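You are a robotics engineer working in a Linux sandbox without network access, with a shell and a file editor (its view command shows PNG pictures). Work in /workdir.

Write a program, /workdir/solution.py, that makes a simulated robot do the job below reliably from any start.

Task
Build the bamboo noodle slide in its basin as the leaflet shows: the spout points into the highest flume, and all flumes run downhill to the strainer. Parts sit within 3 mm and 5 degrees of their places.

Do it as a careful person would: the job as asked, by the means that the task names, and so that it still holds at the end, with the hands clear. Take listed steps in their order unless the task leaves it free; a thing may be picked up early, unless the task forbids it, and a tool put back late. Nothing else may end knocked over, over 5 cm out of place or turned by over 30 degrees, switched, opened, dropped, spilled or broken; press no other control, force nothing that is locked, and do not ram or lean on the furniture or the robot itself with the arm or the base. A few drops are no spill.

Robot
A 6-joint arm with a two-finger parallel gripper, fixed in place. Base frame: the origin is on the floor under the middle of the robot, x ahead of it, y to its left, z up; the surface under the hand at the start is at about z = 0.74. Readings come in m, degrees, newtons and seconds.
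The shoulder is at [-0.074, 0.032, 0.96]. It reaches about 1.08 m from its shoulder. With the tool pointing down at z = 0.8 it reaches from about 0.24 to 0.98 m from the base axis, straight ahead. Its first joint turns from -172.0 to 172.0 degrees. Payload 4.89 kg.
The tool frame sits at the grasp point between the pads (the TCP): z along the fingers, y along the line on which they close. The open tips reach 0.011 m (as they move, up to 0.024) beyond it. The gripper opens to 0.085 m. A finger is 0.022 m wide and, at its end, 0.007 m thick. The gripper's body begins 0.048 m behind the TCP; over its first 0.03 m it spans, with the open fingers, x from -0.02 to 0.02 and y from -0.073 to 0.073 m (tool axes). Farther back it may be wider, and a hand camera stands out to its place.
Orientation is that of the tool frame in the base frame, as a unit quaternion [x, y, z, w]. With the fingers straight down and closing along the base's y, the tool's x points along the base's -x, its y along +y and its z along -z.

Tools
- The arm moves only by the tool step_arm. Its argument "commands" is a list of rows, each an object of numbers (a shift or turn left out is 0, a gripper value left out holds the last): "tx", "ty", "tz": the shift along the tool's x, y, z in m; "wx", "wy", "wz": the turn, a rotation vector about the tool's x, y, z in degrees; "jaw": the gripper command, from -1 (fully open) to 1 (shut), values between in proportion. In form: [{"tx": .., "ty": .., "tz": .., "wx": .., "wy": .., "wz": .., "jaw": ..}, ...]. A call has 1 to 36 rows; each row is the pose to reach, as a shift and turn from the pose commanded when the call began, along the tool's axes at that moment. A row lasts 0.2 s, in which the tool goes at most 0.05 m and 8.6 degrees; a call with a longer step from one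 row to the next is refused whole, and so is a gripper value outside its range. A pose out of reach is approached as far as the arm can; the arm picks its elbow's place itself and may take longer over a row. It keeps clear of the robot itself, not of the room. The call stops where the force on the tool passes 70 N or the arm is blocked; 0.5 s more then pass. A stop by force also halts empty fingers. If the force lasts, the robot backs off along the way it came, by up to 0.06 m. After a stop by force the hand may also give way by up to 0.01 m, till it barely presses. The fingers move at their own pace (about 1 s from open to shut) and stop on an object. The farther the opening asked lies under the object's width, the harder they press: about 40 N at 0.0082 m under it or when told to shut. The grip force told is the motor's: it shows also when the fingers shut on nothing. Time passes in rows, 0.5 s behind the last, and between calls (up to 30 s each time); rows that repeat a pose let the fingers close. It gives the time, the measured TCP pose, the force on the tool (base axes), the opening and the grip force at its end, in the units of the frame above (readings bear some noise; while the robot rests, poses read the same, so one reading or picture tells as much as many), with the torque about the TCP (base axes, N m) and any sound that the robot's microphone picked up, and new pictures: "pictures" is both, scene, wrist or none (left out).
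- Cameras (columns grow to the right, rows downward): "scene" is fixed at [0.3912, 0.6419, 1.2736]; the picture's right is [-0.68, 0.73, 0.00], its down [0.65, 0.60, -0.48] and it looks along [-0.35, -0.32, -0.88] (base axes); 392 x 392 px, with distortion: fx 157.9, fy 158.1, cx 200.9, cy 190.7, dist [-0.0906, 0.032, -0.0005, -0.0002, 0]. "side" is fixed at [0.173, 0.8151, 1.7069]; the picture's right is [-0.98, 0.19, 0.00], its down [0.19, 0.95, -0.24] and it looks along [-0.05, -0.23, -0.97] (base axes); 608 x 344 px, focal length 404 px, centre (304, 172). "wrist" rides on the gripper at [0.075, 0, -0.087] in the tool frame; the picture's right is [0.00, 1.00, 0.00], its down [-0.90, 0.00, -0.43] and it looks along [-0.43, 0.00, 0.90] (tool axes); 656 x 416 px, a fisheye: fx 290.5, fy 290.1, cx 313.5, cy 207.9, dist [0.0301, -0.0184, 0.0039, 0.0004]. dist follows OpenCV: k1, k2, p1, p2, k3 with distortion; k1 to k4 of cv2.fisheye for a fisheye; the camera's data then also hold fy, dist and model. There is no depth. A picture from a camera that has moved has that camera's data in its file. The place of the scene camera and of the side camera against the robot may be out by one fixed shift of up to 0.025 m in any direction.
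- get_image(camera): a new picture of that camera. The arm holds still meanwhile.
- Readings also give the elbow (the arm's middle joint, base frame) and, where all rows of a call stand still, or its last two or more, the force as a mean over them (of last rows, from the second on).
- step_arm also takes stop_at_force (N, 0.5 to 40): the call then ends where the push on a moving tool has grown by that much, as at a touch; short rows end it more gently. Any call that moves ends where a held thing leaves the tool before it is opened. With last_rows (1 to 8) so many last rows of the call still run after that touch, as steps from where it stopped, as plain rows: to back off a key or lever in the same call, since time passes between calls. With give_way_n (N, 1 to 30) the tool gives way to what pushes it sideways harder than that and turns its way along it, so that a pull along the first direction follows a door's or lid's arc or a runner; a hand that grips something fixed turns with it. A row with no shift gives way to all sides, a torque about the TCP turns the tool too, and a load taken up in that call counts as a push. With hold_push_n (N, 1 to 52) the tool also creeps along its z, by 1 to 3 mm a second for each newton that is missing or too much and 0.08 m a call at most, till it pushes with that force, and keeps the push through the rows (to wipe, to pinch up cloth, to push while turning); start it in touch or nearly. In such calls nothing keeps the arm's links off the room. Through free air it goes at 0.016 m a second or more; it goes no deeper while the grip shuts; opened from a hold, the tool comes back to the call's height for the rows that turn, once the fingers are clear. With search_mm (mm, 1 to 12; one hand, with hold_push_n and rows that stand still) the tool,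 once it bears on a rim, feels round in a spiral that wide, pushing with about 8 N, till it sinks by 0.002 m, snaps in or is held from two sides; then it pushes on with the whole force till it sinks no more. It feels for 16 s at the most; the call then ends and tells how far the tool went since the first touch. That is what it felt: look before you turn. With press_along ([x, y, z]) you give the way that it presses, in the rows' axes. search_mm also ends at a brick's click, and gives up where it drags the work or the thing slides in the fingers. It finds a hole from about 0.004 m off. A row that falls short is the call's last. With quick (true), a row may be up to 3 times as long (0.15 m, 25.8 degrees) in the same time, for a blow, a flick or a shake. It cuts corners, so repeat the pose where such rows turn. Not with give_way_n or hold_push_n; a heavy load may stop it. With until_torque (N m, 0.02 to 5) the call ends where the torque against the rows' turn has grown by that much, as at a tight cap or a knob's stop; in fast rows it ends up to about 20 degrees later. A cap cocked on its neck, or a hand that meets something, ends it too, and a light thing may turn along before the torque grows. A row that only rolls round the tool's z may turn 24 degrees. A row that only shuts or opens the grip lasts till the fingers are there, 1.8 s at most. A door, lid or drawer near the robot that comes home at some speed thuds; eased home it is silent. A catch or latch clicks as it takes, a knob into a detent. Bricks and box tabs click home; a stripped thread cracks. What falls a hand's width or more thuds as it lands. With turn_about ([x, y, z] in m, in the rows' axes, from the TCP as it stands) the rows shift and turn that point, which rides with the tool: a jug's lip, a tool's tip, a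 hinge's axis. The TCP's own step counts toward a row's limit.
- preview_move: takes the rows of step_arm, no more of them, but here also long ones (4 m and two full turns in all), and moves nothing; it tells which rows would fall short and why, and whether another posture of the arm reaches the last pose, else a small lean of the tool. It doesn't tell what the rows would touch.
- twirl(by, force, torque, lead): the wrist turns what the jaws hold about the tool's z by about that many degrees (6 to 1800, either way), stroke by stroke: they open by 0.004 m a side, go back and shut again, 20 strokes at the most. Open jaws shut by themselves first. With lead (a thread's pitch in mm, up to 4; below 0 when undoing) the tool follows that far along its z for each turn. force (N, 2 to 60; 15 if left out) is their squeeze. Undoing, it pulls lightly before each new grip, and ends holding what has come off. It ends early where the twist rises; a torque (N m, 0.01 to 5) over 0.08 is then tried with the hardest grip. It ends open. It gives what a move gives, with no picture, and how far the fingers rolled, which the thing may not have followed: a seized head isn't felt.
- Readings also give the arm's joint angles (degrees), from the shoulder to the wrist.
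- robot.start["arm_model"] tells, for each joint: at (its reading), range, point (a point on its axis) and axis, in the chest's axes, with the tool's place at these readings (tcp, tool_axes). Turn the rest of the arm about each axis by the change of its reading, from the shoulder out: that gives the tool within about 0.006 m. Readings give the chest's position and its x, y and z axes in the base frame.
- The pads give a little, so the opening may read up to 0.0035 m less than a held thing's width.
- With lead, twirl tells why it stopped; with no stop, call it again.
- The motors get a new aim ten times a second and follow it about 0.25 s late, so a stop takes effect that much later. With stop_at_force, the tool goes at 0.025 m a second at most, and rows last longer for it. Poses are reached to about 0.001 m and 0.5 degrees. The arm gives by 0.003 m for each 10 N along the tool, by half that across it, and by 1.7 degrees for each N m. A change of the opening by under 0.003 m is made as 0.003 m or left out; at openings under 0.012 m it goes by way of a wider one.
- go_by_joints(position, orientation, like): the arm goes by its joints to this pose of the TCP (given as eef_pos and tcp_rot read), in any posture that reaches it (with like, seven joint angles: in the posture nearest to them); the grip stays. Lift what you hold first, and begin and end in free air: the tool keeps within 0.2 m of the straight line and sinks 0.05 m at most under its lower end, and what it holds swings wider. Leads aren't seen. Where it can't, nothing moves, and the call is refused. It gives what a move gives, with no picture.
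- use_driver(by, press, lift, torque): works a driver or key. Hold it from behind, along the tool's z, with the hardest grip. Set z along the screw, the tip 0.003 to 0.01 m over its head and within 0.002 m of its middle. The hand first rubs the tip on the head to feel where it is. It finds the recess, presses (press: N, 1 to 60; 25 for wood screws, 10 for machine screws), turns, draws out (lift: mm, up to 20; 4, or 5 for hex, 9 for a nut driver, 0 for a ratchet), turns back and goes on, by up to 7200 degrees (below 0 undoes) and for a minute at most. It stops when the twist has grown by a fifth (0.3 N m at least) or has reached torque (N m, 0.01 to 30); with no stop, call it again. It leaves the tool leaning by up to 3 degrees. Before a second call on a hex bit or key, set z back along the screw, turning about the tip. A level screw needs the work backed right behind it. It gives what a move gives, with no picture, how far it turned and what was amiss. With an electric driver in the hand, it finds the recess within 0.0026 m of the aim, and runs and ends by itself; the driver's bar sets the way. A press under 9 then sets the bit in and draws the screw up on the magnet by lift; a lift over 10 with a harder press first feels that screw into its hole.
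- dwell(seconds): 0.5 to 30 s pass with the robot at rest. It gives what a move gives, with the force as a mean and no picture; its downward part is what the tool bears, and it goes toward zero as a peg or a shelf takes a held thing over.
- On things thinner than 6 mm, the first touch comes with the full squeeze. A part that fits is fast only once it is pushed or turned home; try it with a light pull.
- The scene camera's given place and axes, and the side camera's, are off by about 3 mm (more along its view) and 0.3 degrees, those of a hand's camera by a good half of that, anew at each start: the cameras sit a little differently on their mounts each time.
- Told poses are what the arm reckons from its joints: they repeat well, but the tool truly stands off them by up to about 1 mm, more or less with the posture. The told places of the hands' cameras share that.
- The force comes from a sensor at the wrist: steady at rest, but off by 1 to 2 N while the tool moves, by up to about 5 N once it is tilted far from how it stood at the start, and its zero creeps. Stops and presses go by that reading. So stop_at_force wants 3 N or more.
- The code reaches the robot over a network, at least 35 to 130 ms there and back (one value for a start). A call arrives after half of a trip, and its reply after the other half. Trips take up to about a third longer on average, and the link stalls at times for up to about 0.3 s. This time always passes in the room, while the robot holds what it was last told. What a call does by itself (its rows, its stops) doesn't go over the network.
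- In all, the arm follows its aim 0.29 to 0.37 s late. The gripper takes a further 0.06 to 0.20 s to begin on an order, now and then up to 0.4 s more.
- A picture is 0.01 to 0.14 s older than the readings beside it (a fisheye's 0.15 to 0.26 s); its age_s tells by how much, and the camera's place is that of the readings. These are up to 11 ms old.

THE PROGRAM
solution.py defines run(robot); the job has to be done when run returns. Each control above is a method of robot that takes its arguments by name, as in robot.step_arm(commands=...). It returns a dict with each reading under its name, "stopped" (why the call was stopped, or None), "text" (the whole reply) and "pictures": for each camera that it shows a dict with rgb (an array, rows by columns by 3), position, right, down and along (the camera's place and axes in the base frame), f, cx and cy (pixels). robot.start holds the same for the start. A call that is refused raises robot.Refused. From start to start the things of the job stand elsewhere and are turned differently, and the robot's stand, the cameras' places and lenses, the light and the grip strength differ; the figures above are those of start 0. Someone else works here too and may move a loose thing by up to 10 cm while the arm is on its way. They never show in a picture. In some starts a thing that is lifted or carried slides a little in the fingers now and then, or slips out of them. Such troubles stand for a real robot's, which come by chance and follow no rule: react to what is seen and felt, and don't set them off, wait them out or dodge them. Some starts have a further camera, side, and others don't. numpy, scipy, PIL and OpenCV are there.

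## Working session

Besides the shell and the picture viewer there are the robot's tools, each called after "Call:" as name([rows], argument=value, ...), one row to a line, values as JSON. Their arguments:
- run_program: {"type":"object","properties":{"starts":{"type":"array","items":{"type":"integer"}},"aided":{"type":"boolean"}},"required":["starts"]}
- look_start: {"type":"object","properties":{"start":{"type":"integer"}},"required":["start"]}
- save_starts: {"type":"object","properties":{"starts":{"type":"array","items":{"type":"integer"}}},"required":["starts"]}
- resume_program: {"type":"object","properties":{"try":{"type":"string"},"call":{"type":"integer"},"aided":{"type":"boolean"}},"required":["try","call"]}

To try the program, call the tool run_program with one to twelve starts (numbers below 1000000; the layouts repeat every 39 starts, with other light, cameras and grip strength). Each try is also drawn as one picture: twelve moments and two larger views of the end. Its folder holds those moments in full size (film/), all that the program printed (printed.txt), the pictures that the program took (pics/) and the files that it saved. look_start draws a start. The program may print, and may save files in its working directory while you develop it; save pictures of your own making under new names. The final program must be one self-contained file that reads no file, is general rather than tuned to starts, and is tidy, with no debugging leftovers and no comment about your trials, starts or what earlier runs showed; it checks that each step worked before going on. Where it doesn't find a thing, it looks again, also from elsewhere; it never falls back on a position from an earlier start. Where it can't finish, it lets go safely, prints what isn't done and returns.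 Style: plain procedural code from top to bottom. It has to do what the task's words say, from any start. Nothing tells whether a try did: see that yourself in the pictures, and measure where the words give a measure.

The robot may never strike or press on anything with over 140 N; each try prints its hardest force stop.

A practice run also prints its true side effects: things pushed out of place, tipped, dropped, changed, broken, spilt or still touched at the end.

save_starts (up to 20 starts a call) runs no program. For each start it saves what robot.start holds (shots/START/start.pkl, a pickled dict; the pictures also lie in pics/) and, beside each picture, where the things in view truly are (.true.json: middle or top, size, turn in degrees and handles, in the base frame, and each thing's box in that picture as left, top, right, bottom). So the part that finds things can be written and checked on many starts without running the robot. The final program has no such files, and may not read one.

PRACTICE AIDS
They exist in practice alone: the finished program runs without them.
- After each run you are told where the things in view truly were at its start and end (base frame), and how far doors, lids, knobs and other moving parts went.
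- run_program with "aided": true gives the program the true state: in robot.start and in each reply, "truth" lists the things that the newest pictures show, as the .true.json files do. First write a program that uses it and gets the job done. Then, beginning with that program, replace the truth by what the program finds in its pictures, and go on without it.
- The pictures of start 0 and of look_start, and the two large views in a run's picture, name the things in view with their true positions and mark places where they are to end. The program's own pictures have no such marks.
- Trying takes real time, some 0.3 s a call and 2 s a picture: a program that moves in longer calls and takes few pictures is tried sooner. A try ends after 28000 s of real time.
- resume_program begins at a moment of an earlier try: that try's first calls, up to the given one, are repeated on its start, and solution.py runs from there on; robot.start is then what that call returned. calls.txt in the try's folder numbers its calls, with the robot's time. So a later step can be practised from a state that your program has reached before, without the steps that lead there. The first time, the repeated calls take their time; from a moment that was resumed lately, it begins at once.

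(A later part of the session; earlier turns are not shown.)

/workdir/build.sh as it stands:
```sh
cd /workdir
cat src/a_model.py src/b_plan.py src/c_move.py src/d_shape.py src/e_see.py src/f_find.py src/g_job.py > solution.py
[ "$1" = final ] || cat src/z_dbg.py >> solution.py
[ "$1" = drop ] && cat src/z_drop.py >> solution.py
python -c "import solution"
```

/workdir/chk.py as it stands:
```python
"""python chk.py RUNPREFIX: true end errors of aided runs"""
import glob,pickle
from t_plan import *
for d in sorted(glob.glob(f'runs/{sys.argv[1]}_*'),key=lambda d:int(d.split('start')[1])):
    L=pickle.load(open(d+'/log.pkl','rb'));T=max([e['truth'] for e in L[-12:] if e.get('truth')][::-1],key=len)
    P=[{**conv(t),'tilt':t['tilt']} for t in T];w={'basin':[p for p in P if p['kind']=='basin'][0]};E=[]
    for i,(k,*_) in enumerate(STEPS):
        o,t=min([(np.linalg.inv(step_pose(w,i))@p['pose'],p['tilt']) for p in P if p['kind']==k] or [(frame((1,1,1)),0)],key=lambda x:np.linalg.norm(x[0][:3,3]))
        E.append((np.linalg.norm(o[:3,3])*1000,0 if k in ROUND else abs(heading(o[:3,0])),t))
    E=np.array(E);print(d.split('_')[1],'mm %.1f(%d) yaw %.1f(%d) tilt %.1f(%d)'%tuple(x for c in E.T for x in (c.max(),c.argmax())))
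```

Call:
resume_program(try="022_start101", call=218, aided=true)

```text
start 101: the program ran to its end; ended at 763 s after 108 calls; force stops 0; side effects: none; picture: runs/023_start101/film.png
truly, at the start (base frame, m): somen slide basin middle [0.226, 0.611, 0.75], turned -90.0 degrees; short bamboo post middle [0.134, 0.36, 0.759], turned 23.0 degrees; short bamboo post middle [0.071, 0.481, 0.759], turned 41.0 degrees; bamboo flume middle [0.057, 0.642, 0.765], turned -98.0 degrees; medium bamboo post middle [0.401, 0.38, 0.78], turned -173.0 degrees; medium bamboo post middle [0.252, 0.361, 0.78], turned -101.0 degrees; bamboo flume middle [0.242, 0.801, 0.765], turned -3.0 degrees; tall bamboo post middle [0.336, 0.446, 0.801], turned -61.0 degrees; tall bamboo post middle [0.182, 0.415, 0.801], turned -59.0 degrees; bamboo flume middle [0.233, 0.869, 0.765], turned -2.0 degrees; bamboo riser middle [0.28, 0.443, 0.829], turned -116.0 degrees; spout cup middle [0.036, 0.78, 0.763], turned 172.0 degrees; noodle strainer middle [0.077, 0.854, 0.757], turned 89.0 degrees; slide leaflet middle [0.475, 0.663, 0.873], turned -90.0 degrees
truly, at the end (base frame, m): somen slide basin middle [0.226, 0.611, 0.75], turned -90.0 degrees; short bamboo post middle [0.157, 0.614, 0.767], turned 23.0 degrees; short bamboo post middle [0.156, 0.533, 0.767], turned 24.0 degrees; bamboo flume middle [0.156, 0.574, 0.801], turned 90.0 degrees; medium bamboo post middle [0.199, 0.523, 0.788], turned -119.0 degrees; medium bamboo post middle [0.279, 0.523, 0.788], turned -89.0 degrees; bamboo flume middle [0.238, 0.523, 0.843], turned 180.0 degrees; tall bamboo post middle [0.288, 0.645, 0.809], turned -169.0 degrees; tall bamboo post middle [0.287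, 0.564, 0.809], turned -77.0 degrees; bamboo flume middle [0.286, 0.605, 0.885], turned -91.0 degrees; bamboo riser middle [0.288, 0.705, 0.837], turned -104.0 degrees; spout cup middle [0.287, 0.691, 0.939], turned -91.0 degrees; noodle strainer middle [0.163, 0.67, 0.765], turned 80.0 degrees; slide leaflet middle [0.475, 0.663, 0.873], turned -90.0 degrees
```

```bash
cd /workdir && python chk.py 023; n=$(grep -n "feel_down " runs/023_start101/dbg.txt | head -1 | cut -d: -f1); sed -n "$((n-1)),$((n+2))p" runs/023_start101/dbg.txt | cut -c1-260;  grep "STEP\|refit tall.*tilt 9" runs/023_start101/dbg.txt | head -7 | cut -c1-140; cat t_cal.py | head -20
```

```text
start101 mm 2.2(3) yaw 1.0(9) tilt 0.0(0)
  3 526.3 look [0.3636, 0.4949, 0.8445] F [0.1, 0.2, -0.2] w 0.0  
  4 531.7 feel_down [0.3639, 0.4953, 0.7892] F [-0.4, 0.2, 0.6] w 0.0 ['stopped in row 20: the force on the tool changed by as much as was ask'] stopped in row 20: the force on the tool changed by as much as was asked; the commanded pose now lies on the row's 
  5 536.5  [0.3639, 0.3565, 0.7893] F [-0.8, 2.9, 4.0] w 0.0  
  6 538.4 glide<rise [0.3634, 0.3553, 0.8425] F [-0.5, 0.4, -0.4] w 0.0  
      refit tall post True 3243 0.88 0.92 d [-0.7, 1.9, 0.4, -0.2, 0.4, 0.0] err [-1.7, -60.3, 18.0]  tilt 90/89.9
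STEP 8 tall post merit 8.2 lean 20 70
      refit tall post True 5437 0.92 0.92 d [0.4, -1.3, 1.0, 0.1, -0.4, -0.0] err [-0.4, -59.3, 17.7]  tilt 90/89.6
      refit tall post True 8165 0.86 0.82 d [0.0, 0.0, -0.9, 0.0, 0.4, -0.0] err [-0.4, -60.3, 17.6]  tilt 90/90.0
STEP 9 flume merit 23.9 lean 0 0
STEP 10 riser merit 24.3 lean 0 0
STEP 11 spout cup merit 23.6 lean 0 0
"""calibration repeatability from logs"""
from lab import *
import glob,copy
rng=np.random.default_rng(0)
for d in sorted(glob.glob('runs/01[12]_*'),key=lambda d:(int(d.split('start')[1]),d))[int(sys.argv[1])::2]:
    L=pickle.load(open(d+'/log.pkl','rb'))
    first=[i for i,o in enumerate(L) if o['tag'].endswith('transfer')][0]
    P=[o for o in L[:first] if o.get('pictures') and 'world' in o]
    for o in P:
        p=o['pictures']['wrist'];p['rgb']=cv2.imdecode(p['rgb'],1)
    A=[o for o in P if 'locate_leaflet' in o['tag']][:2];B=[o for o in P if 'survey' in o['tag'] or 'calibrate' in o['tag']]
    VA=[make_view(o) for o in A];VB=[make_view(o) for o in B]
    r1=[];r2=[]
    for k in range(4):
        w=copy.deepcopy(A[0]['world']);w['mount']=np.eye(4)
        if k:w['basin']['pose']=w['basin']['pose']@motion(rng.normal(0,(2,2,0,0,0,.5)))
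        for v in VA:v['pose']=v['told']
        refit_slide(w,VA,(8,8,0,0,0,3),(6,4,3,2),MOUNT)
        r1.append(np.r_[w['mount'][:3,3]*1000])
        w['parts']=B[-1]['world']['parts'];w['leaflet']=B[-1]['world']['leaflet']
```

```bash
cd /workdir && sed -n 21,40p t_cal.py; head -5 lab.py; sed -i "s#runs/01\[12\]_\*#runs/022_*#" t_cal.py; export OMP_NUM_THREADS=1 OPENBLAS_NUM_THREADS=1; sh build.sh; (timeout 500 python t_cal.py 0 > /tmp/a.txt 2>&1 &) ; timeout 500 python t_cal.py 1 | cut -c1-150; sleep 15; cut -c1-150 /tmp/a.txt
```

```text
        for v in VB:v['pose']=v['told']@w['mount']
        j=refit_slide(w,VB,(5,5,0,0,0,2),(5,3,2,2),MOUNT)
        r2.append(np.r_[w['mount'][:3,3]*1000,Rotation.from_matrix(w['mount'][:3,:3]).as_rotvec(degrees=True)*10,j[2]*100])
    f=lambda a:' '.join('%.1f'%x for x in a)
    print(d[5:],'A',f(np.median(r1,0)),'+-%.1f'%np.ptp(r1,axis=0).max(),'| B',f(np.median(r2,0)),'+-%.1f'%np.ptp(r2,axis=0)[:3].max(),flush=True)
import sys,time,pickle
from dump import load,pics,sheet
for f in('a_model','b_plan','c_move','d_shape','e_see','f_find','g_job'): exec(open(f'src/{f}.py').read())
_mv=make_view
def make_view(o,m=np.eye(4)):
022_start81 A 1.3 0.5 -0.8 +-0.0 | B 1.5 0.8 -0.5 0.4 1.1 -1.3 83.5 +-0.0
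022_start84 A -0.2 0.1 -1.4 +-0.0 | B -2.0 -0.8 -1.7 -0.8 2.4 0.2 80.7 +-0.0
022_start89 A -0.1 2.0 -2.2 +-0.0 | B -1.4 1.1 -2.7 -2.5 2.2 -0.5 82.4 +-0.0
022_start93 A -1.1 0.3 0.4 +-0.0 | B -1.5 -0.3 0.1 -1.4 -0.2 -1.1 79.9 +-0.0
022_start98 A 0.5 1.2 -2.7 +-0.0 | B -0.1 1.0 -2.6 -1.0 1.2 0.5 85.6 +-0.0
022_start104 A 1.3 2.2 -0.3 +-0.0 | B 0.4 1.0 -0.5 -3.8 1.7 1.9 79.5 +-0.0
022_start78 A -0.1 1.9 -1.5 +-0.0 | B -0.4 1.6 -2.0 -2.2 0.2 1.3 76.1 +-0.0
022_start83 A -0.5 0.5 2.2 +-0.0 | B -1.4 -1.2 2.1 -3.4 1.9 -1.3 76.6 +-0.0
022_start87 A 0.5 1.3 -2.3 +-0.0 | B 0.1 0.2 -2.5 -2.3 0.2 0.7 78.4 +-0.0
022_start92 A 0.3 1.6 -0.0 +-0.0 | B -0.8 1.4 0.0 -1.2 2.1 1.3 77.0 +-0.0
022_start95 A -1.3 1.3 -1.6 +-0.0 | B -1.5 1.5 -1.4 0.2 -0.9 0.1 84.5 +-0.0
022_start101 A -0.8 0.9 -0.8 +-0.0 | B -0.6 0.6 -1.1 -1.5 -0.5 -3.1 76.6 +-0.0
```

Call:
run_program(starts=[119,123,125,129,132,135,138,141,144,146,149,152], aided=true)

```text
start 119: the program ran to its end; ended at 615 s after 279 calls; force stops 0; side effects: none; picture: runs/024_start119/film.png
truly, at the start (base frame, m): somen slide basin middle [0.495, 0.325, 0.75], turned -135.0 degrees; short bamboo post middle [0.262, 0.313, 0.759], turned -44.0 degrees; short bamboo post middle [0.306, 0.199, 0.759], turned -49.0 degrees; bamboo flume middle [0.385, 0.468, 0.765], turned -134.0 degrees; medium bamboo post middle [0.45, 0.137, 0.78], turned 33.0 degrees; medium bamboo post middle [0.438, 0.052, 0.78], turned 3.0 degrees; bamboo flume middle [0.632, 0.448, 0.765], turned -55.0 degrees; tall bamboo post middle [0.35, 0.221, 0.801], turned -151.0 degrees; tall bamboo post middle [0.283, 0.263, 0.801], turned -117.0 degrees; bamboo flume middle [0.699, 0.517, 0.765], turned -38.0 degrees; bamboo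 riser middle [0.389, 0.146, 0.829], turned -162.0 degrees; spout cup middle [0.537, 0.545, 0.763], turned -92.0 degrees; noodle strainer middle [0.582, 0.658, 0.757], turned -110.0 degrees; slide leaflet middle [0.714, 0.173, 0.873], turned -134.0 degrees
truly, at the end (base frame, m): somen slide basin middle [0.495, 0.325, 0.75], turned -135.0 degrees; short bamboo post middle [0.391, 0.319, 0.767], turned -58.0 degrees; short bamboo post middle [0.448, 0.375, 0.767], turned -64.0 degrees; bamboo flume middle [0.442, 0.254, 0.843], turned 135.0 degrees; medium bamboo post middle [0.47, 0.225, 0.788], turned 48.0 degrees; medium bamboo post middle [0.414, 0.282, 0.788], turned 34.0 degrees; bamboo flume middle [0.42, 0.347, 0.801], turned 45.0 degrees; tall bamboo post middle [0.563, 0.305, 0.809], turned -157.0 degrees; tall bamboo post middle [0.505, 0.249, 0.809], turned -147.0 degrees; bamboo flume middle [0.534, 0.277, 0.885], turned -135.0 degrees; bamboo riser middle [0.606, 0.348, 0.837], turned -146.0 degrees; spout cup middle [0.595, 0.338, 0.939], turned -135.0 degrees; noodle strainer middle [0.493, 0.411, 0.765], turned -125.0 degrees; slide leaflet middle [0.714, 0.173, 0.873], turned -134.0 degrees
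[62] aside tall post

start 123: the program ran to its end; ended at 457 s after 194 calls; force stops 0; side effects: none; picture: runs/024_start123/film.png
truly, at the start (base frame, m): somen slide basin middle [0.246, 0.546, 0.75], turned -90.0 degrees; short bamboo post middle [0.326, 0.376, 0.759], turned 56.0 degrees; short bamboo post middle [0.118, 0.303, 0.759], turned 100.0 degrees; bamboo flume middle [0.069, 0.56, 0.765], turned -88.0 degrees; medium bamboo post middle [0.421, 0.292, 0.78], turned -71.0 degrees; medium bamboo post middle [0.187, 0.35, 0.78], turned 93.0 degrees; bamboo flume middle [0.222, 0.736, 0.765], turned -7.0 degrees; tall bamboo post middle [0.137, 0.373, 0.801], turned -83.0 degrees; tall bamboo post middle [0.306, 0.324, 0.801], turned -92.0 degrees; bamboo flume middle [0.277, 0.812, 0.765], turned 3.0 degrees; bamboo riser middle [0.274, 0.381, 0.829], turned -103.0 degrees; spout cup middle [0.03, 0.713, 0.763], turned 83.0 degrees; noodle strainer middle [0.148, 0.821, 0.757], turned -179.0 degrees; slide leaflet middle [0.482, 0.536, 0.873], turned -91.0 degrees
truly, at the end (base frame, m): somen slide basin middle [0.245, 0.546, 0.75], turned -90.0 degrees; short bamboo post middle [0.177, 0.549, 0.767], turned -84.0 degrees; short bamboo post middle [0.177, 0.469, 0.767], turned 100.0 degrees; bamboo flume middle [0.177, 0.509, 0.801], turned 90.0 degrees; medium bamboo post middle [0.218, 0.458, 0.788], turned 35.0 degrees; medium bamboo post middle [0.218, 0.305, 0.78], turned -159.0 degrees; bamboo flume middle [0.222, 0.736, 0.765], turned -7.0 degrees; tall bamboo post middle [0.137, 0.373, 0.801], turned -83.0 degrees; tall bamboo post middle [0.306, 0.324, 0.801], turned -92.0 degrees; bamboo flume middle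 [0.277, 0.812, 0.765], turned 3.0 degrees; bamboo riser middle [0.274, 0.381, 0.829], turned -103.0 degrees; spout cup middle [0.03, 0.713, 0.763], turned 83.0 degrees; noodle strainer middle [0.184, 0.606, 0.765], turned -179.0 degrees; slide leaflet middle [0.482, 0.536, 0.873], turned -91.0 degrees
[118] Setback: the medium post slipped out of the fingers.
[148] aside medium post
[167] aside medium post
[187] Setback: the arm was stopped.
[188] Setback: the arm was stopped.
[189] Setback: the arm was stopped.
[190] Setback: the arm was stopped.
[191] Setback: the arm was stopped.
[192] Setback: the arm was stopped.
[195] Not done: step 6 (medium post), step 7 (flume), step 8 (tall pos

start 125: the program ran to its end; ended at 564 s after 260 calls; force stops 0; side effects: none; picture: runs/024_start125/film.png
truly, at the start (base frame, m): somen slide basin middle [0.337, 0.579, 0.75], turned -90.0 degrees; short bamboo post middle [0.125, 0.413, 0.759], turned -141.0 degrees; short bamboo post middle [0.121, 0.353, 0.759], turned -172.0 degrees; bamboo flume middle [0.162, 0.62, 0.765], turned 110.0 degrees; medium bamboo post middle [0.372, 0.337, 0.78], turned 21.0 degrees; medium bamboo post middle [0.259, 0.381, 0.78], turned 23.0 degrees; bamboo flume middle [0.304, 0.763, 0.765], turned -176.0 degrees; tall bamboo post middle [0.312, 0.392, 0.801], turned -92.0 degrees; tall bamboo post middle [0.421, 0.353, 0.801], turned -98.0 degrees; bamboo flume middle [0.291, 0.854, 0.765], turned 4.0 degrees; bamboo riser middle [0.394, 0.414, 0.829], turned -91.0 degrees; spout cup middle [0.169, 0.771, 0.763], turned 134.0 degrees; noodle strainer middle [0.152, 0.866, 0.757], turned 148.0 degrees
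truly, at the end (base frame, m): somen slide basin middle [0.337, 0.579, 0.75], turned -90.0 degrees; short bamboo post middle [0.268, 0.502, 0.767], turned -156.0 degrees; short bamboo post middle [0.269, 0.582, 0.767], turned -173.0 degrees; bamboo flume middle [0.268, 0.542, 0.801], turned 90.0 degrees; medium bamboo post middle [0.39, 0.491, 0.788], turned 48.0 degrees; medium bamboo post middle [0.31, 0.491, 0.788], turned 39.0 degrees; bamboo flume middle [0.349, 0.491, 0.843], turned 179.0 degrees; tall bamboo post middle [0.398, 0.532, 0.809], turned -138.0 degrees; tall bamboo post middle [0.399, 0.613, 0.809], turned -84.0 degrees; bamboo flume middle [0.399, 0.572, 0.885], turned -91.0 degrees; bamboo riser middle [0.4, 0.674, 0.837], turned -79.0 degrees; spout cup middle [0.4, 0.659, 0.939], turned -92.0 degrees; noodle strainer middle [0.275, 0.639, 0.765], turned 132.0 degrees; slide leaflet middle [0.563, 0.617, 0.873], turned -90.0 degrees

start 129: the program ran to its end; ended at 608 s after 268 calls; force stops 0; side effects: none; picture: runs/024_start129/film.png
truly, at the start (base frame, m): somen slide basin middle [0.297, 0.566, 0.75], turned -92.0 degrees; short bamboo post middle [0.194, 0.375, 0.759], turned -106.0 degrees; short bamboo post middle [0.249, 0.348, 0.759], turned 104.0 degrees; bamboo flume middle [0.114, 0.464, 0.765], turned -97.0 degrees; medium bamboo post middle [0.357, 0.342, 0.78], turned 134.0 degrees; medium bamboo post middle [0.077, 0.329, 0.78], turned -35.0 degrees; bamboo flume middle [0.278, 0.755, 0.765], turned -5.0 degrees; tall bamboo post middle [0.259, 0.399, 0.801], turned -80.0 degrees; tall bamboo post middle [0.301, 0.346, 0.801], turned -67.0 degrees; bamboo flume middle [0.351, 0.823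, 0.765], turned -2.0 degrees; bamboo riser middle [0.338, 0.293, 0.829], turned -89.0 degrees; spout cup middle [0.112, 0.753, 0.763], turned -104.0 degrees; noodle strainer middle [0.183, 0.836, 0.757], turned 88.0 degrees
truly, at the end (base frame, m): somen slide basin middle [0.297, 0.566, 0.75], turned -93.0 degrees; short bamboo post middle [0.226, 0.492, 0.767], turned -95.0 degrees; short bamboo post middle [0.229, 0.571, 0.767], turned 131.0 degrees; bamboo flume middle [0.227, 0.531, 0.801], turned 87.0 degrees; medium bamboo post middle [0.347, 0.476, 0.788], turned 147.0 degrees; medium bamboo post middle [0.267, 0.479, 0.788], turned -40.0 degrees; bamboo flume middle [0.307, 0.477, 0.843], turned 177.0 degrees; tall bamboo post middle [0.357, 0.517, 0.809], turned -96.0 degrees; tall bamboo post middle [0.361, 0.597, 0.809], turned -55.0 degrees; bamboo flume middle [0.359, 0.557, 0.885], turned -93.0 degrees; bamboo riser middle [0.363, 0.658, 0.837], turned -65.0 degrees; spout cup middle [0.362, 0.644, 0.939], turned -93.0 degrees; noodle strainer middle [0.237, 0.628, 0.765], turned 40.0 degrees; slide leaflet middle [0.531, 0.562, 0.873], turned -89.0 degrees

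start 132: the program ran to its end; ended at 550 s after 261 calls; force stops 0; side effects: none; picture: runs/024_start132/film.png
truly, at the start (base frame, m): somen slide basin middle [0.207, 0.643, 0.75], turned -91.0 degrees; short bamboo post middle [0.04, 0.524, 0.759], turned 41.0 degrees; short bamboo post middle [0.015, 0.395, 0.759], turned -105.0 degrees; bamboo flume middle [0.012, 0.646, 0.765], turned -89.0 degrees; medium bamboo post middle [-0.02, 0.51, 0.78], turned 30.0 degrees; medium bamboo post middle [0.068, 0.443, 0.78], turned 3.0 degrees; bamboo flume middle [0.182, 0.825, 0.765], turned 169.0 degrees; tall bamboo post middle [0.151, 0.449, 0.801], turned -104.0 degrees; tall bamboo post middle [0.162, 0.382, 0.801], turned -110.0 degrees; bamboo flume middle [0.202, 0.907, 0.765], turned 3.0 degrees; bamboo riser middle [0.276, 0.425, 0.829], turned -113.0 degrees; spout cup middle [0.046, 0.83, 0.763], turned -176.0 degrees; noodle strainer middle [0.0, 0.903, 0.757], turned 89.0 degrees; slide leaflet middle [0.429, 0.655, 0.873], turned -90.0 degrees
truly, at the end (base frame, m): somen slide basin middle [0.207, 0.643, 0.75], turned -91.0 degrees; short bamboo post middle [0.137, 0.567, 0.767], turned 25.0 degrees; short bamboo post middle [0.138, 0.647, 0.767], turned -105.0 degrees; bamboo flume middle [0.219, 0.555, 0.843], turned 179.0 degrees; medium bamboo post middle [0.259, 0.555, 0.788], turned 1.0 degrees; medium bamboo post middle [0.179, 0.556, 0.788], turned 17.0 degrees; bamboo flume middle [0.138, 0.607, 0.801], turned 89.0 degrees; tall bamboo post middle [0.267, 0.596, 0.81], turned -118.0 degrees; tall bamboo post middle [0.269, 0.676, 0.809], turned -110.0 degrees; bamboo flume middle [0.269, 0.635, 0.885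], turned -91.0 degrees; bamboo riser middle [0.271, 0.737, 0.837], turned -103.0 degrees; spout cup middle [0.27, 0.722, 0.939], turned -91.0 degrees; noodle strainer middle [0.146, 0.704, 0.765], turned 72.0 degrees; slide leaflet middle [0.429, 0.655, 0.873], turned -90.0 degrees

start 135: the program ran to its end; ended at 572 s after 263 calls; force stops 0; side effects: none; picture: runs/024_start135/film.png
truly, at the start (base frame, m): somen slide basin middle [0.298, 0.538, 0.75], turned -84.0 degrees; short bamboo post middle [0.143, 0.459, 0.759], turned -106.0 degrees; short bamboo post middle [0.126, 0.304, 0.759], turned -15.0 degrees; bamboo flume middle [0.085, 0.526, 0.765], turned -90.0 degrees; medium bamboo post middle [0.25, 0.363, 0.78], turned 62.0 degrees; medium bamboo post middle [0.168, 0.36, 0.78], turned 14.0 degrees; bamboo flume middle [0.235, 0.74, 0.765], turned -14.0 degrees; tall bamboo post middle [0.306, 0.366, 0.801], turned -102.0 degrees; tall bamboo post middle [0.257, 0.289, 0.801], turned -116.0 degrees; bamboo flume middle [0.336, 0.822, 0.765], turned 2.0 degrees; bamboo riser middle [0.321, 0.319, 0.829], turned -71.0 degrees; spout cup middle [0.102, 0.656, 0.763], turned 46.0 degrees; noodle strainer middle [0.122, 0.832, 0.757], turned -65.0 degrees; slide leaflet middle [0.529, 0.555, 0.873], turned -90.0 degrees
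truly, at the end (base frame, m): somen slide basin middle [0.298, 0.538, 0.75], turned -84.0 degrees; short bamboo post middle [0.237, 0.454, 0.767], turned -113.0 degrees; short bamboo post middle [0.229, 0.534, 0.767], turned -11.0 degrees; bamboo flume middle [0.319, 0.452, 0.843], turned -174.0 degrees; medium bamboo post middle [0.36, 0.456, 0.788], turned 66.0 degrees; medium bamboo post middle [0.28, 0.448, 0.788], turned 5.0 degrees; bamboo flume middle [0.233, 0.494, 0.801], turned 96.0 degrees; tall bamboo post middle [0.364, 0.498, 0.809], turned -110.0 degrees; tall bamboo post middle [0.356, 0.578, 0.809], turned -96.0 degrees; bamboo flume middle [0.359, 0.538, 0.885], turned -85.0 degrees; bamboo riser middle [0.351, 0.639, 0.837], turned -49.0 degrees; spout cup middle [0.352, 0.624, 0.939], turned -84.0 degrees; noodle strainer middle [0.23, 0.591, 0.765], turned -105.0 degrees; slide leaflet middle [0.529, 0.555, 0.873], turned -90.0 degrees

start 138: the program ran to its end; ended at 656 s after 279 calls; force stops 0; side effects: none; picture: runs/024_start138/film.png
truly, at the start (base frame, m): somen slide basin middle [0.238, 0.532, 0.75], turned -86.0 degrees; short bamboo post middle [0.11, 0.346, 0.759], turned 90.0 degrees; short bamboo post middle [0.087, 0.4, 0.759], turned -155.0 degrees; bamboo flume middle [0.067, 0.548, 0.765], turned -98.0 degrees; medium bamboo post middle [0.049, 0.312, 0.78], turned -170.0 degrees; medium bamboo post middle [0.018, 0.367, 0.78], turned 65.0 degrees; bamboo flume middle [0.183, 0.726, 0.765], turned 17.0 degrees; tall bamboo post middle [0.263, 0.331, 0.801], turned -92.0 degrees; tall bamboo post middle [0.173, 0.333, 0.801], turned -105.0 degrees; bamboo flume middle [0.256, 0.823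, 0.765], turned -6.0 degrees; bamboo riser middle [0.342, 0.289, 0.829], turned -92.0 degrees; spout cup middle [0.04, 0.691, 0.763], turned -89.0 degrees; noodle strainer middle [0.107, 0.847, 0.757], turned -153.0 degrees
truly, at the end (base frame, m): somen slide basin middle [0.238, 0.532, 0.75], turned -86.0 degrees; short bamboo post middle [0.169, 0.529, 0.767], turned -25.0 degrees; short bamboo post middle [0.175, 0.45, 0.767], turned 179.0 degrees; bamboo flume middle [0.173, 0.489, 0.801], turned 94.0 degrees; medium bamboo post middle [0.298, 0.447, 0.788], turned 165.0 degrees; medium bamboo post middle [0.218, 0.442, 0.788], turned 86.0 degrees; bamboo flume middle [0.258, 0.444, 0.843], turned -176.0 degrees; tall bamboo post middle [0.297, 0.57, 0.809], turned -74.0 degrees; tall bamboo post middle [0.303, 0.49, 0.809], turned -116.0 degrees; bamboo flume middle [0.301, 0.53, 0.885], turned -86.0 degrees; bamboo riser middle [0.293, 0.631, 0.837], turned -59.0 degrees; spout cup middle [0.294, 0.616, 0.939], turned -87.0 degrees; noodle strainer middle [0.171, 0.586, 0.765], turned -163.0 degrees; slide leaflet middle [0.482, 0.569, 0.873], turned -91.0 degrees
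[239] Setback: the spout cup is gone from its place.

start 141: the program ran to its end; ended at 552 s after 259 calls; force stops 0; side effects: none; picture: runs/024_start141/film.png
truly, at the start (base frame, m): somen slide basin middle [0.285, 0.55, 0.75], turned -90.0 degrees; short bamboo post middle [0.185, 0.364, 0.759], turned 7.0 degrees; short bamboo post middle [0.104, 0.418, 0.759], turned -140.0 degrees; bamboo flume middle [0.11, 0.554, 0.765], turned -98.0 degrees; medium bamboo post middle [0.213, 0.283, 0.78], turned -95.0 degrees; medium bamboo post middle [0.059, 0.348, 0.78], turned 4.0 degrees; bamboo flume middle [0.305, 0.721, 0.765], turned 4.0 degrees; tall bamboo post middle [0.288, 0.387, 0.801], turned -117.0 degrees; tall bamboo post middle [0.292, 0.324, 0.801], turned -123.0 degrees; bamboo flume middle [0.293, 0.798, 0.765], turned 10.0 degrees; bamboo riser middle [0.361, 0.372, 0.829], turned -111.0 degrees; spout cup middle [0.09, 0.714, 0.763], turned 80.0 degrees; noodle strainer middle [0.097, 0.81, 0.757], turned -94.0 degrees; slide leaflet middle [0.509, 0.549, 0.873], turned -89.0 degrees
truly, at the end (base frame, m): somen slide basin middle [0.285, 0.55, 0.75], turned -90.0 degrees; short bamboo post middle [0.216, 0.472, 0.767], turned -8.0 degrees; short bamboo post middle [0.217, 0.552, 0.767], turned -140.0 degrees; bamboo flume middle [0.298, 0.461, 0.843], turned 180.0 degrees; medium bamboo post middle [0.338, 0.461, 0.788], turned -95.0 degrees; medium bamboo post middle [0.258, 0.462, 0.788], turned -9.0 degrees; bamboo flume middle [0.217, 0.512, 0.801], turned 90.0 degrees; tall bamboo post middle [0.347, 0.503, 0.809], turned -132.0 degrees; tall bamboo post middle [0.347, 0.583, 0.809], turned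 -109.0 degrees; bamboo flume middle [0.348, 0.544, 0.885], turned -90.0 degrees; bamboo riser middle [0.348, 0.644, 0.837], turned -99.0 degrees; spout cup middle [0.348, 0.63, 0.939], turned -90.0 degrees; noodle strainer middle [0.223, 0.609, 0.765], turned -109.0 degrees; slide leaflet middle [0.509, 0.549, 0.873], turned -89.0 degrees

start 144: the program ran to its end; ended at 592 s after 267 calls; force stops 0; side effects: none; picture: runs/024_start144/film.png
truly, at the start (base frame, m): somen slide basin middle [0.182, 0.652, 0.75], turned -91.0 degrees; short bamboo post middle [0.245, 0.411, 0.759], turned -126.0 degrees; short bamboo post middle [0.003, 0.417, 0.759], turned -38.0 degrees; bamboo flume middle [0.002, 0.626, 0.765], turned 73.0 degrees; medium bamboo post middle [0.153, 0.378, 0.78], turned 152.0 degrees; medium bamboo post middle [0.288, 0.472, 0.78], turned 21.0 degrees; bamboo flume middle [0.153, 0.851, 0.765], turned -6.0 degrees; tall bamboo post middle [0.172, 0.484, 0.801], turned -86.0 degrees; tall bamboo post middle [0.053, 0.386, 0.801], turned -100.0 degrees; bamboo flume middle [0.221, 0.937, 0.765], turned -5.0 degrees; bamboo riser middle [0.333, 0.406, 0.829], turned -77.0 degrees; spout cup middle [0.006, 0.788, 0.763], turned -154.0 degrees; noodle strainer middle [0.003, 0.877, 0.757], turned -92.0 degrees
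truly, at the end (base frame, m): somen slide basin middle [0.182, 0.652, 0.75], turned -91.0 degrees; short bamboo post middle [0.112, 0.575, 0.767], turned -38.0 degrees; short bamboo post middle [0.113, 0.655, 0.767], turned 94.0 degrees; bamboo flume middle [0.113, 0.615, 0.801], turned 90.0 degrees; medium bamboo post middle [0.234, 0.564, 0.788], turned 151.0 degrees; medium bamboo post middle [0.154, 0.565, 0.788], turned 35.0 degrees; bamboo flume middle [0.194, 0.565, 0.843], turned 179.0 degrees; tall bamboo post middle [0.243, 0.606, 0.809], turned -100.0 degrees; tall bamboo post middle [0.244, 0.686, 0.809], turned -102.0 degrees; bamboo flume middle [0.243, 0.645, 0.885], turned -91.0 degrees; bamboo riser middle [0.245, 0.746, 0.837], turned -49.0 degrees; spout cup middle [0.244, 0.731, 0.939], turned -91.0 degrees; noodle strainer middle [0.12, 0.712, 0.765], turned -106.0 degrees; slide leaflet middle [0.426, 0.663, 0.873], turned -90.0 degrees

start 146: the program ran to its end; ended at 607 s after 277 calls; force stops 0; side effects: none; picture: runs/024_start146/film.png
truly, at the start (base frame, m): somen slide basin middle [0.483, 0.319, 0.75], turned -139.0 degrees; short bamboo post middle [0.268, 0.248, 0.759], turned -73.0 degrees; short bamboo post middle [0.216, 0.146, 0.759], turned 174.0 degrees; bamboo flume middle [0.364, 0.421, 0.765], turned -133.0 degrees; medium bamboo post middle [0.376, 0.124, 0.78], turned -175.0 degrees; medium bamboo post middle [0.251, 0.305, 0.78], turned 122.0 degrees; bamboo flume middle [0.597, 0.459, 0.765], turned -42.0 degrees; tall bamboo post middle [0.339, 0.161, 0.801], turned -168.0 degrees; tall bamboo post middle [0.223, 0.213, 0.801], turned -101.0 degrees; bamboo flume middle [0.661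, 0.505, 0.765], turned -45.0 degrees; bamboo riser middle [0.332, 0.07, 0.829], turned -133.0 degrees; spout cup middle [0.457, 0.531, 0.763], turned -147.0 degrees; noodle strainer middle [0.523, 0.598, 0.757], turned -143.0 degrees
truly, at the end (base frame, m): somen slide basin middle [0.483, 0.319, 0.75], turned -139.0 degrees; short bamboo post middle [0.38, 0.32, 0.767], turned -77.0 degrees; short bamboo post middle [0.44, 0.372, 0.767], turned -130.0 degrees; bamboo flume middle [0.425, 0.251, 0.843], turned 131.0 degrees; medium bamboo post middle [0.452, 0.221, 0.788], turned -165.0 degrees; medium bamboo post middle [0.4, 0.281, 0.788], turned 116.0 degrees; bamboo flume middle [0.409, 0.346, 0.801], turned 41.0 degrees; tall bamboo post middle [0.489, 0.242, 0.809], turned -170.0 degrees; tall bamboo post middle [0.549, 0.295, 0.809], turned -105.0 degrees; bamboo flume middle [0.519, 0.268, 0.885], turned -139.0 degrees; bamboo riser middle [0.596, 0.335, 0.837], turned -106.0 degrees; spout cup middle [0.585, 0.325, 0.939], turned -140.0 degrees; noodle strainer middle [0.488, 0.405, 0.765], turned -163.0 degrees; slide leaflet middle [0.62, 0.115, 0.873], turned -133.0 degrees
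[61] aside tall post

start 149: the program ran to its end; ended at 575 s after 263 calls; force stops 0; side effects: none; picture: runs/024_start149/film.png
truly, at the start (base frame, m): somen slide basin middle [0.28, 0.553, 0.75], turned -90.0 degrees; short bamboo post middle [0.395, 0.38, 0.759], turned 73.0 degrees; short bamboo post middle [0.134, 0.273, 0.759], turned -23.0 degrees; bamboo flume middle [0.123, 0.489, 0.765], turned -93.0 degrees; medium bamboo post middle [0.37, 0.327, 0.78], turned -102.0 degrees; medium bamboo post middle [0.125, 0.608, 0.78], turned 100.0 degrees; bamboo flume middle [0.315, 0.741, 0.765], turned -178.0 degrees; tall bamboo post middle [0.285, 0.355, 0.801], turned -94.0 degrees; tall bamboo post middle [0.193, 0.317, 0.801], turned -80.0 degrees; bamboo flume middle [0.284, 0.814, 0.765], turned 3.0 degrees; bamboo riser middle [0.426, 0.31, 0.829], turned -109.0 degrees; spout cup middle [0.102, 0.675, 0.763], turned 0.0 degrees; noodle strainer middle [0.115, 0.799, 0.757], turned 146.0 degrees; slide leaflet middle [0.528, 0.584, 0.873], turned -90.0 degrees
truly, at the end (base frame, m): somen slide basin middle [0.28, 0.553, 0.75], turned -90.0 degrees; short bamboo post middle [0.212, 0.475, 0.767], turned 102.0 degrees; short bamboo post middle [0.212, 0.555, 0.767], turned 83.0 degrees; bamboo flume middle [0.211, 0.515, 0.801], turned 90.0 degrees; medium bamboo post middle [0.334, 0.465, 0.788], turned -89.0 degrees; medium bamboo post middle [0.254, 0.465, 0.788], turned 84.0 degrees; bamboo flume middle [0.293, 0.465, 0.843], turned -180.0 degrees; tall bamboo post middle [0.341, 0.507, 0.809], turned -111.0 degrees; tall bamboo post middle [0.341, 0.587, 0.809], turned -67.0 degrees; bamboo flume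 middle [0.341, 0.546, 0.885], turned -90.0 degrees; bamboo riser middle [0.342, 0.648, 0.837], turned -80.0 degrees; spout cup middle [0.341, 0.633, 0.939], turned -90.0 degrees; noodle strainer middle [0.217, 0.612, 0.765], turned 135.0 degrees; slide leaflet middle [0.528, 0.584, 0.873], turned -90.0 degrees

start 152: the program ran to its end; ended at 682 s after 318 calls; force stops 0; side effects: none; picture: runs/024_start152/film.png
truly, at the start (base frame, m): somen slide basin middle [0.229, 0.604, 0.75], turned -88.0 degrees; short bamboo post middle [0.052, 0.349, 0.759], turned 105.0 degrees; short bamboo post middle [0.317, 0.354, 0.759], turned 24.0 degrees; bamboo flume middle [0.061, 0.56, 0.765], turned -95.0 degrees; medium bamboo post middle [0.257, 0.4, 0.78], turned 90.0 degrees; medium bamboo post middle [0.061, 0.428, 0.78], turned -120.0 degrees; bamboo flume middle [0.228, 0.786, 0.765], turned 5.0 degrees; tall bamboo post middle [0.202, 0.429, 0.801], turned -73.0 degrees; tall bamboo post middle [0.245, 0.355, 0.801], turned -76.0 degrees; bamboo flume middle [0.218, 0.873, 0.765], turned -1.0 degrees; bamboo riser middle [0.373, 0.345, 0.829], turned -63.0 degrees; spout cup middle [0.051, 0.769, 0.763], turned 56.0 degrees; noodle strainer middle [0.065, 0.898, 0.757], turned 51.0 degrees
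truly, at the end (base frame, m): somen slide basin middle [0.229, 0.604, 0.75], turned -88.0 degrees; short bamboo post middle [0.165, 0.523, 0.767], turned 92.0 degrees; short bamboo post middle [0.161, 0.603, 0.767], turned -18.0 degrees; bamboo flume middle [0.246, 0.517, 0.843], turned -178.0 degrees; medium bamboo post middle [0.287, 0.518, 0.788], turned 91.0 degrees; medium bamboo post middle [0.207, 0.515, 0.788], turned -133.0 degrees; bamboo flume middle [0.162, 0.563, 0.801], turned 93.0 degrees; tall bamboo post middle [0.293, 0.56, 0.809], turned -83.0 degrees; tall bamboo post middle [0.289, 0.64, 0.809], turned -60.0 degrees; bamboo flume middle [0.291, 0.6, 0.885], turned -88.0 degrees; bamboo riser middle [0.288, 0.701, 0.837], turned -33.0 degrees; spout cup middle [0.289, 0.686, 0.939], turned -88.0 degrees; noodle strainer middle [0.166, 0.661, 0.765], turned 38.0 degrees; slide leaflet middle [0.483, 0.593, 0.873], turned -91.0 degrees
[62] aside riser
[174] Setback: the flume could not be set in its place.
```

```bash
cd /workdir && ls && wc -l src/*.py && python chk.py 024; python ev.py 024
```

```text
build.sh
chk.py
dump.py
ev.py
lab.py
mkres.py
mont.py
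ov.py
ov2.py
pics
runs
shots
solution.py
src
start0
t_ba.py
t_ba2.py
t_bias.py
t_cal.py
t_col.py
t_col2.py
t_doubt.py
t_fall.py
t_fall2.py
t_fall3.py
t_find.py
t_find2.py
t_hand.py
t_leap.py
t_plan.py
t_rate.py
t_ref.py
t_roll.py
t_slide.py
t_x.py
t_zoom.py
tab.py
tab2.py
v
vis.py
x1.py
x2.py
x3.py
x4.py
  130 src/a_model.py
  410 src/b_plan.py
   76 src/c_move.py
   86 src/d_shape.py
  223 src/e_see.py
  123 src/f_find.py
  403 src/g_job.py
   82 src/proto.py
   67 src/z_dbg.py
   15 src/z_drop.py
 1615 total
start119 mm 1.4(7) yaw 0.0(6) tilt 0.0(0)
start123 mm 334.7(11) yaw 180.0(9) tilt 0.0(0)
start125 mm 2.0(6) yaw 2.0(11) tilt 0.0(0)
start129 mm 1.4(11) yaw 0.0(6) tilt 0.0(0)
start132 mm 1.3(2) yaw 0.0(6) tilt 0.0(0)
start135 mm 2.1(6) yaw 1.0(9) tilt 0.0(0)
start138 mm 1.2(6) yaw 1.0(11) tilt 0.0(0)
start141 mm 1.4(6) yaw 0.0(6) tilt 0.0(0)
start144 mm 1.5(11) yaw 1.0(3) tilt 0.0(0)
start146 mm 1.3(0) yaw 1.0(11) tilt 0.0(0)
start149 mm 1.4(9) yaw 0.0(3) tilt 0.0(0)
start152 mm 1.4(1) yaw 1.0(3) tilt 0.0(0)
start119 cpu 76 1:slid3mm/4d 11:slid21mm/5d
start123 cpu 76 4:[117]SLIP z0.187 4:miss medium 4:[128]NO mediu 1561 0.00 0.01 4:[128]NO mediu 2430 0.00 0.00
start125 cpu 68 2:slid2mm/2d 3:[81]moved flume 64
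start129 cpu 70 
start132 cpu 64 
start135 cpu 72 11:slid1mm/5d
start138 cpu 122 2:slid3mm/6d 6:slid3mm/3d 9:slid2mm/4d 11:[238]NO spout 5550 0.00 0.00 11:[248]NO spout 3620 0.00 0.00 11:[248]NO spout 7546 0.13 0.06
start141 cpu 64 2:slid3mm/4d
start144 cpu 73 
start146 cpu 67 
start149 cpu 73 
start152 cpu 95 6:slid10mm/4d 6:slid10mm/4d 6:slid9mm/8d 6:slid9mm/5d
```

```bash
cd /workdir && ls runs/024_start123 && tail -n 60 runs/024_start123/dbg.txt | cut -c1-260
```

```text
calls.txt
dbg.txt
film
film.png
log.pkl
pics
printed.txt
solution.py
161 391.0 glide<seat<transfer [0.2047, 0.3049, 0.7903] F [0.1, 0.7, -0.4] w 0.0257  
162 393.2 feel_down<seat<transfer [0.2046, 0.3052, 0.774] F [-0.1, 0.4, 1.1] w 0.0257 ['stopped in row 8: the force on the tool changed by as much as was aske'] stopped in row 8: the force on the tool changed by as much as was asked; the commanded pose now lie
      depth [-0.1, 0.0, -0.2] nudge [0. 0. 0.]
163 394.1 look<measure<seat [0.2047, 0.3052, 0.7739] F [0.0, -0.2, -0.6] w 0.0257  
      refit medium post True 8217 0.96 0.89 d [0.3, -0.3, -0.1, 0.1, -0.3, -0.0] err [41.0, -0.3, 14.6]  tilt 90/89.9
      slide 11548 1.00 0.35 [-0.6, -0.2, 0.1] err [1.8, 1.0, 0.0] -0.8 tilt 0/0.0 
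164 395.5 set_opening<let_go<transfer [0.2047, 0.3052, 0.7737] F [0.0, 0.3, -0.3] w 0.0351  
165 397.2 glide<rise<let_go [0.2051, 0.3043, 0.8293] F [-0.3, 0.9, -0.1] w 0.0351  
166 398.0 look<transfer [0.2051, 0.3043, 0.8292] F [-0.2, 1.0, -0.2] w 0.0351  
      slide 12987 0.99 0.64 [0.6, -0.9, 0.3] err [0.9, 0.4, 0.0] -0.6 tilt 0/0.0 
      refit medium post True 5193 0.95 0.89 d [0.9, 0.7, 0.2, -0.0, -0.5, 0.0] err [40.9, -0.4, 14.0]  tilt 90/89.8
STEP None medium post merit 4.0 lean 6 85
167 403.8 travel<take<transfer [0.1816, 0.3119, 0.8291] F [-0.6, -0.3, 0.0] w 0.0424  
168 404.6 look<take<transfer [0.1815, 0.312, 0.8291] F [-0.5, -0.2, -0.1] w 0.0424  
      refit medium post True 4398 0.95 0.92 d [-0.3, -0.1, -0.0, -0.0, 0.2, -0.0] err [40.9, -0.4, 14.4]  tilt 90/90.0
169 405.9 glide<take<transfer [0.1815, 0.3121, 0.8291] F [0.7, 0.2, 0.3] w 0.0424  
170 410.4 feel_down<take<transfer [0.1855, 0.3075, 0.7743] F [-0.1, -0.3, 0.2] w 0.0424  
171 411.2 look<take<transfer [0.1855, 0.3075, 0.7744] F [-0.1, -0.4, 0.1] w 0.0424  
      refit medium post True 6468 0.93 0.89 d [-0.3, 0.0, 0.1, 0.2, 0.1, 0.0] err [40.8, -0.5, 14.7]  tilt 90/90.0
172 412.6 set_opening<take<transfer [0.1855, 0.3075, 0.7745] F [-0.1, -0.2, 0.4] w 0.0259  
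173 413.9 glide<rise<take [0.1854, 0.3077, 0.7921] F [0.0, 0.3, -0.7] w 0.0259  
174 418.6 travel<carry<transfer [0.2508, 0.2607, 0.8508] F [0.0, -0.5, -0.5] w 0.0259  
175 423.2 travel<carry<transfer [0.2219, 0.2867, 0.8349] F [1.5, -2.1, -0.9] w 0.0259  
176 424.1 travel<carry<transfer [0.2222, 0.2865, 0.835] F [1.4, -1.7, -0.8] w 0.0259  
177 424.9 look<measure<carry [0.2221, 0.2866, 0.835] F [1.4, -1.7, -0.4] w 0.0259  
      refit medium post True 4996 0.69 0.93 d [-1.5, -0.8, -0.6, -0.4, 0.1, -0.0] err [1.4, -2.3, -0.9]  tilt 1/0.7
      slide 6832 0.99 0.57 [3.9, 0.1, 0.3] err [0.9, -3.5, 0.0] -0.3 tilt 0/0.0 
178 427.5 glide<seat<transfer [0.2242, 0.2838, 0.8173] F [0.9, -1.1, -0.3] w 0.0259  
179 428.4 look<measure<seat [0.2241, 0.2838, 0.8174] F [1.0, -1.0, 0.2] w 0.0259  
      refit medium post True 5052 0.71 0.93 d [-0.1, 0.1, 0.2, -0.1, -0.0, 0.0] err [0.9, -2.3, -0.2]  tilt 0/0.4
      slide 8537 0.99 0.48 [0.5, -0.0, 0.1] err [0.9, -4.0, 0.0] -0.2 tilt 0/0.0 
180 430.6 glide<seat<transfer [0.2252, 0.2847, 0.8165] F [2.0, -1.4, 0.2] w 0.0259  
181 432.9 feel_down<seat<transfer [0.2249, 0.2846, 0.8002] F [1.1, -2.4, 0.3] w 0.0259 ['stopped in row 8: the force on the tool changed by as much as was aske'] stopped in row 8: the force on the tool changed by as much as was asked; the commanded pose now li
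      depth [0.5, 0.8, -0.4] nudge [0. 0. 0.]
182 433.7 look<measure<seat [0.2249, 0.2846, 0.8002] F [1.2, -2.3, 0.4] w 0.0259  
      refit medium post True 5216 0.66 0.93 d [-0.6, -0.5, 0.0, -0.3, 0.6, -0.0] err [0.9, -2.8, -0.3]  tilt 0/0.6
      slide 9793 0.99 0.47 [-0.0, -0.2, 0.0] err [0.7, -3.9, 0.0] -0.1 tilt 0/0.0 
183 436.3 set_opening<let_go<transfer [0.2249, 0.2846, 0.8002] F [1.2, -2.1, 0.4] w 0.0356  
184 437.9 glide<rise<let_go [0.2245, 0.284, 0.8551] F [1.7, -1.6, -0.4] w 0.0356  
185 438.8 look<transfer [0.2245, 0.284, 0.855] F [1.8, -1.7, -0.5] w 0.0356  
      slide 7372 1.00 0.48 [-0.4, 0.3, -0.2] err [1.0, -3.5, 0.0] -0.3 tilt 0/0.0 
      refit medium post True 463 0.75 0.54 d [0.0, -1.3, -0.0, -0.0, -0.0, -0.0] err [0.9, -3.1, -0.0]  tilt 0/0.0
STEP 5 medium post merit 24.5 lean 0 0
186 442.1 travel<take<transfer [0.2157, 0.2614, 0.9031] F [1.4, -1.8, -0.7] w 0.0424 ['out of reach, approached as far as the arm can: row 3 (row 3: the arm '] 
PRINT Setback: the arm was stopped.
187 443.5 travel<look_from<survey [0.2161, 0.2621, 0.9043] F [3.2, 0.5, -2.0] w 0.0848 ['out of reach, approached as far as the arm can: row 1 (row 1: the arm '] 
PRINT Setback: the arm was stopped.
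188 444.4 travel<look_from<survey [0.2161, 0.262, 0.9043] F [3.4, 0.8, -1.9] w 0.0848 ['out of reach, approached as far as the arm can: row 1 (row 1: the arm '] 
PRINT Setback: the arm was stopped.
189 445.3 travel<look_from<survey [0.2161, 0.262, 0.9043] F [3.3, 1.1, -2.0] w 0.0848 ['out of reach, approached as far as the arm can: row 1 (row 1: the arm '] 
PRINT Setback: the arm was stopped.
190 446.1 travel<look_from<survey [0.2161, 0.262, 0.9043] F [3.4, 0.7, -1.9] w 0.0848 ['out of reach, approached as far as the arm can: row 1 (row 1: the arm '] 
PRINT Setback: the arm was stopped.
191 447.0 travel<look_from<survey [0.2161, 0.262, 0.9043] F [3.4, 1.0, -1.9] w 0.0848 ['out of reach, approached as far as the arm can: row 1 (row 1: the arm '] 
PRINT Setback: the arm was stopped.
192 451.7 travel<look_from [0.2294, 0.4339, 1.025] F [0.5, -1.0, -1.3] w 0.0848  
193 455.7 travel<look_from [0.1449, 0.5425, 1.0694] F [0.0, 0.0, -0.5] w 0.0848  
194 456.6 look<look_from [0.1449, 0.5425, 1.0694] F [-0.3, 0.2, -0.3] w 0.0848  
PRINT Not done: step 6 (medium post), step 7 (flume), step 8 (tall post), step 9 (tall post), step 10 (flume), step 11 (riser), step 12 (spout cup)
cpu 76
```

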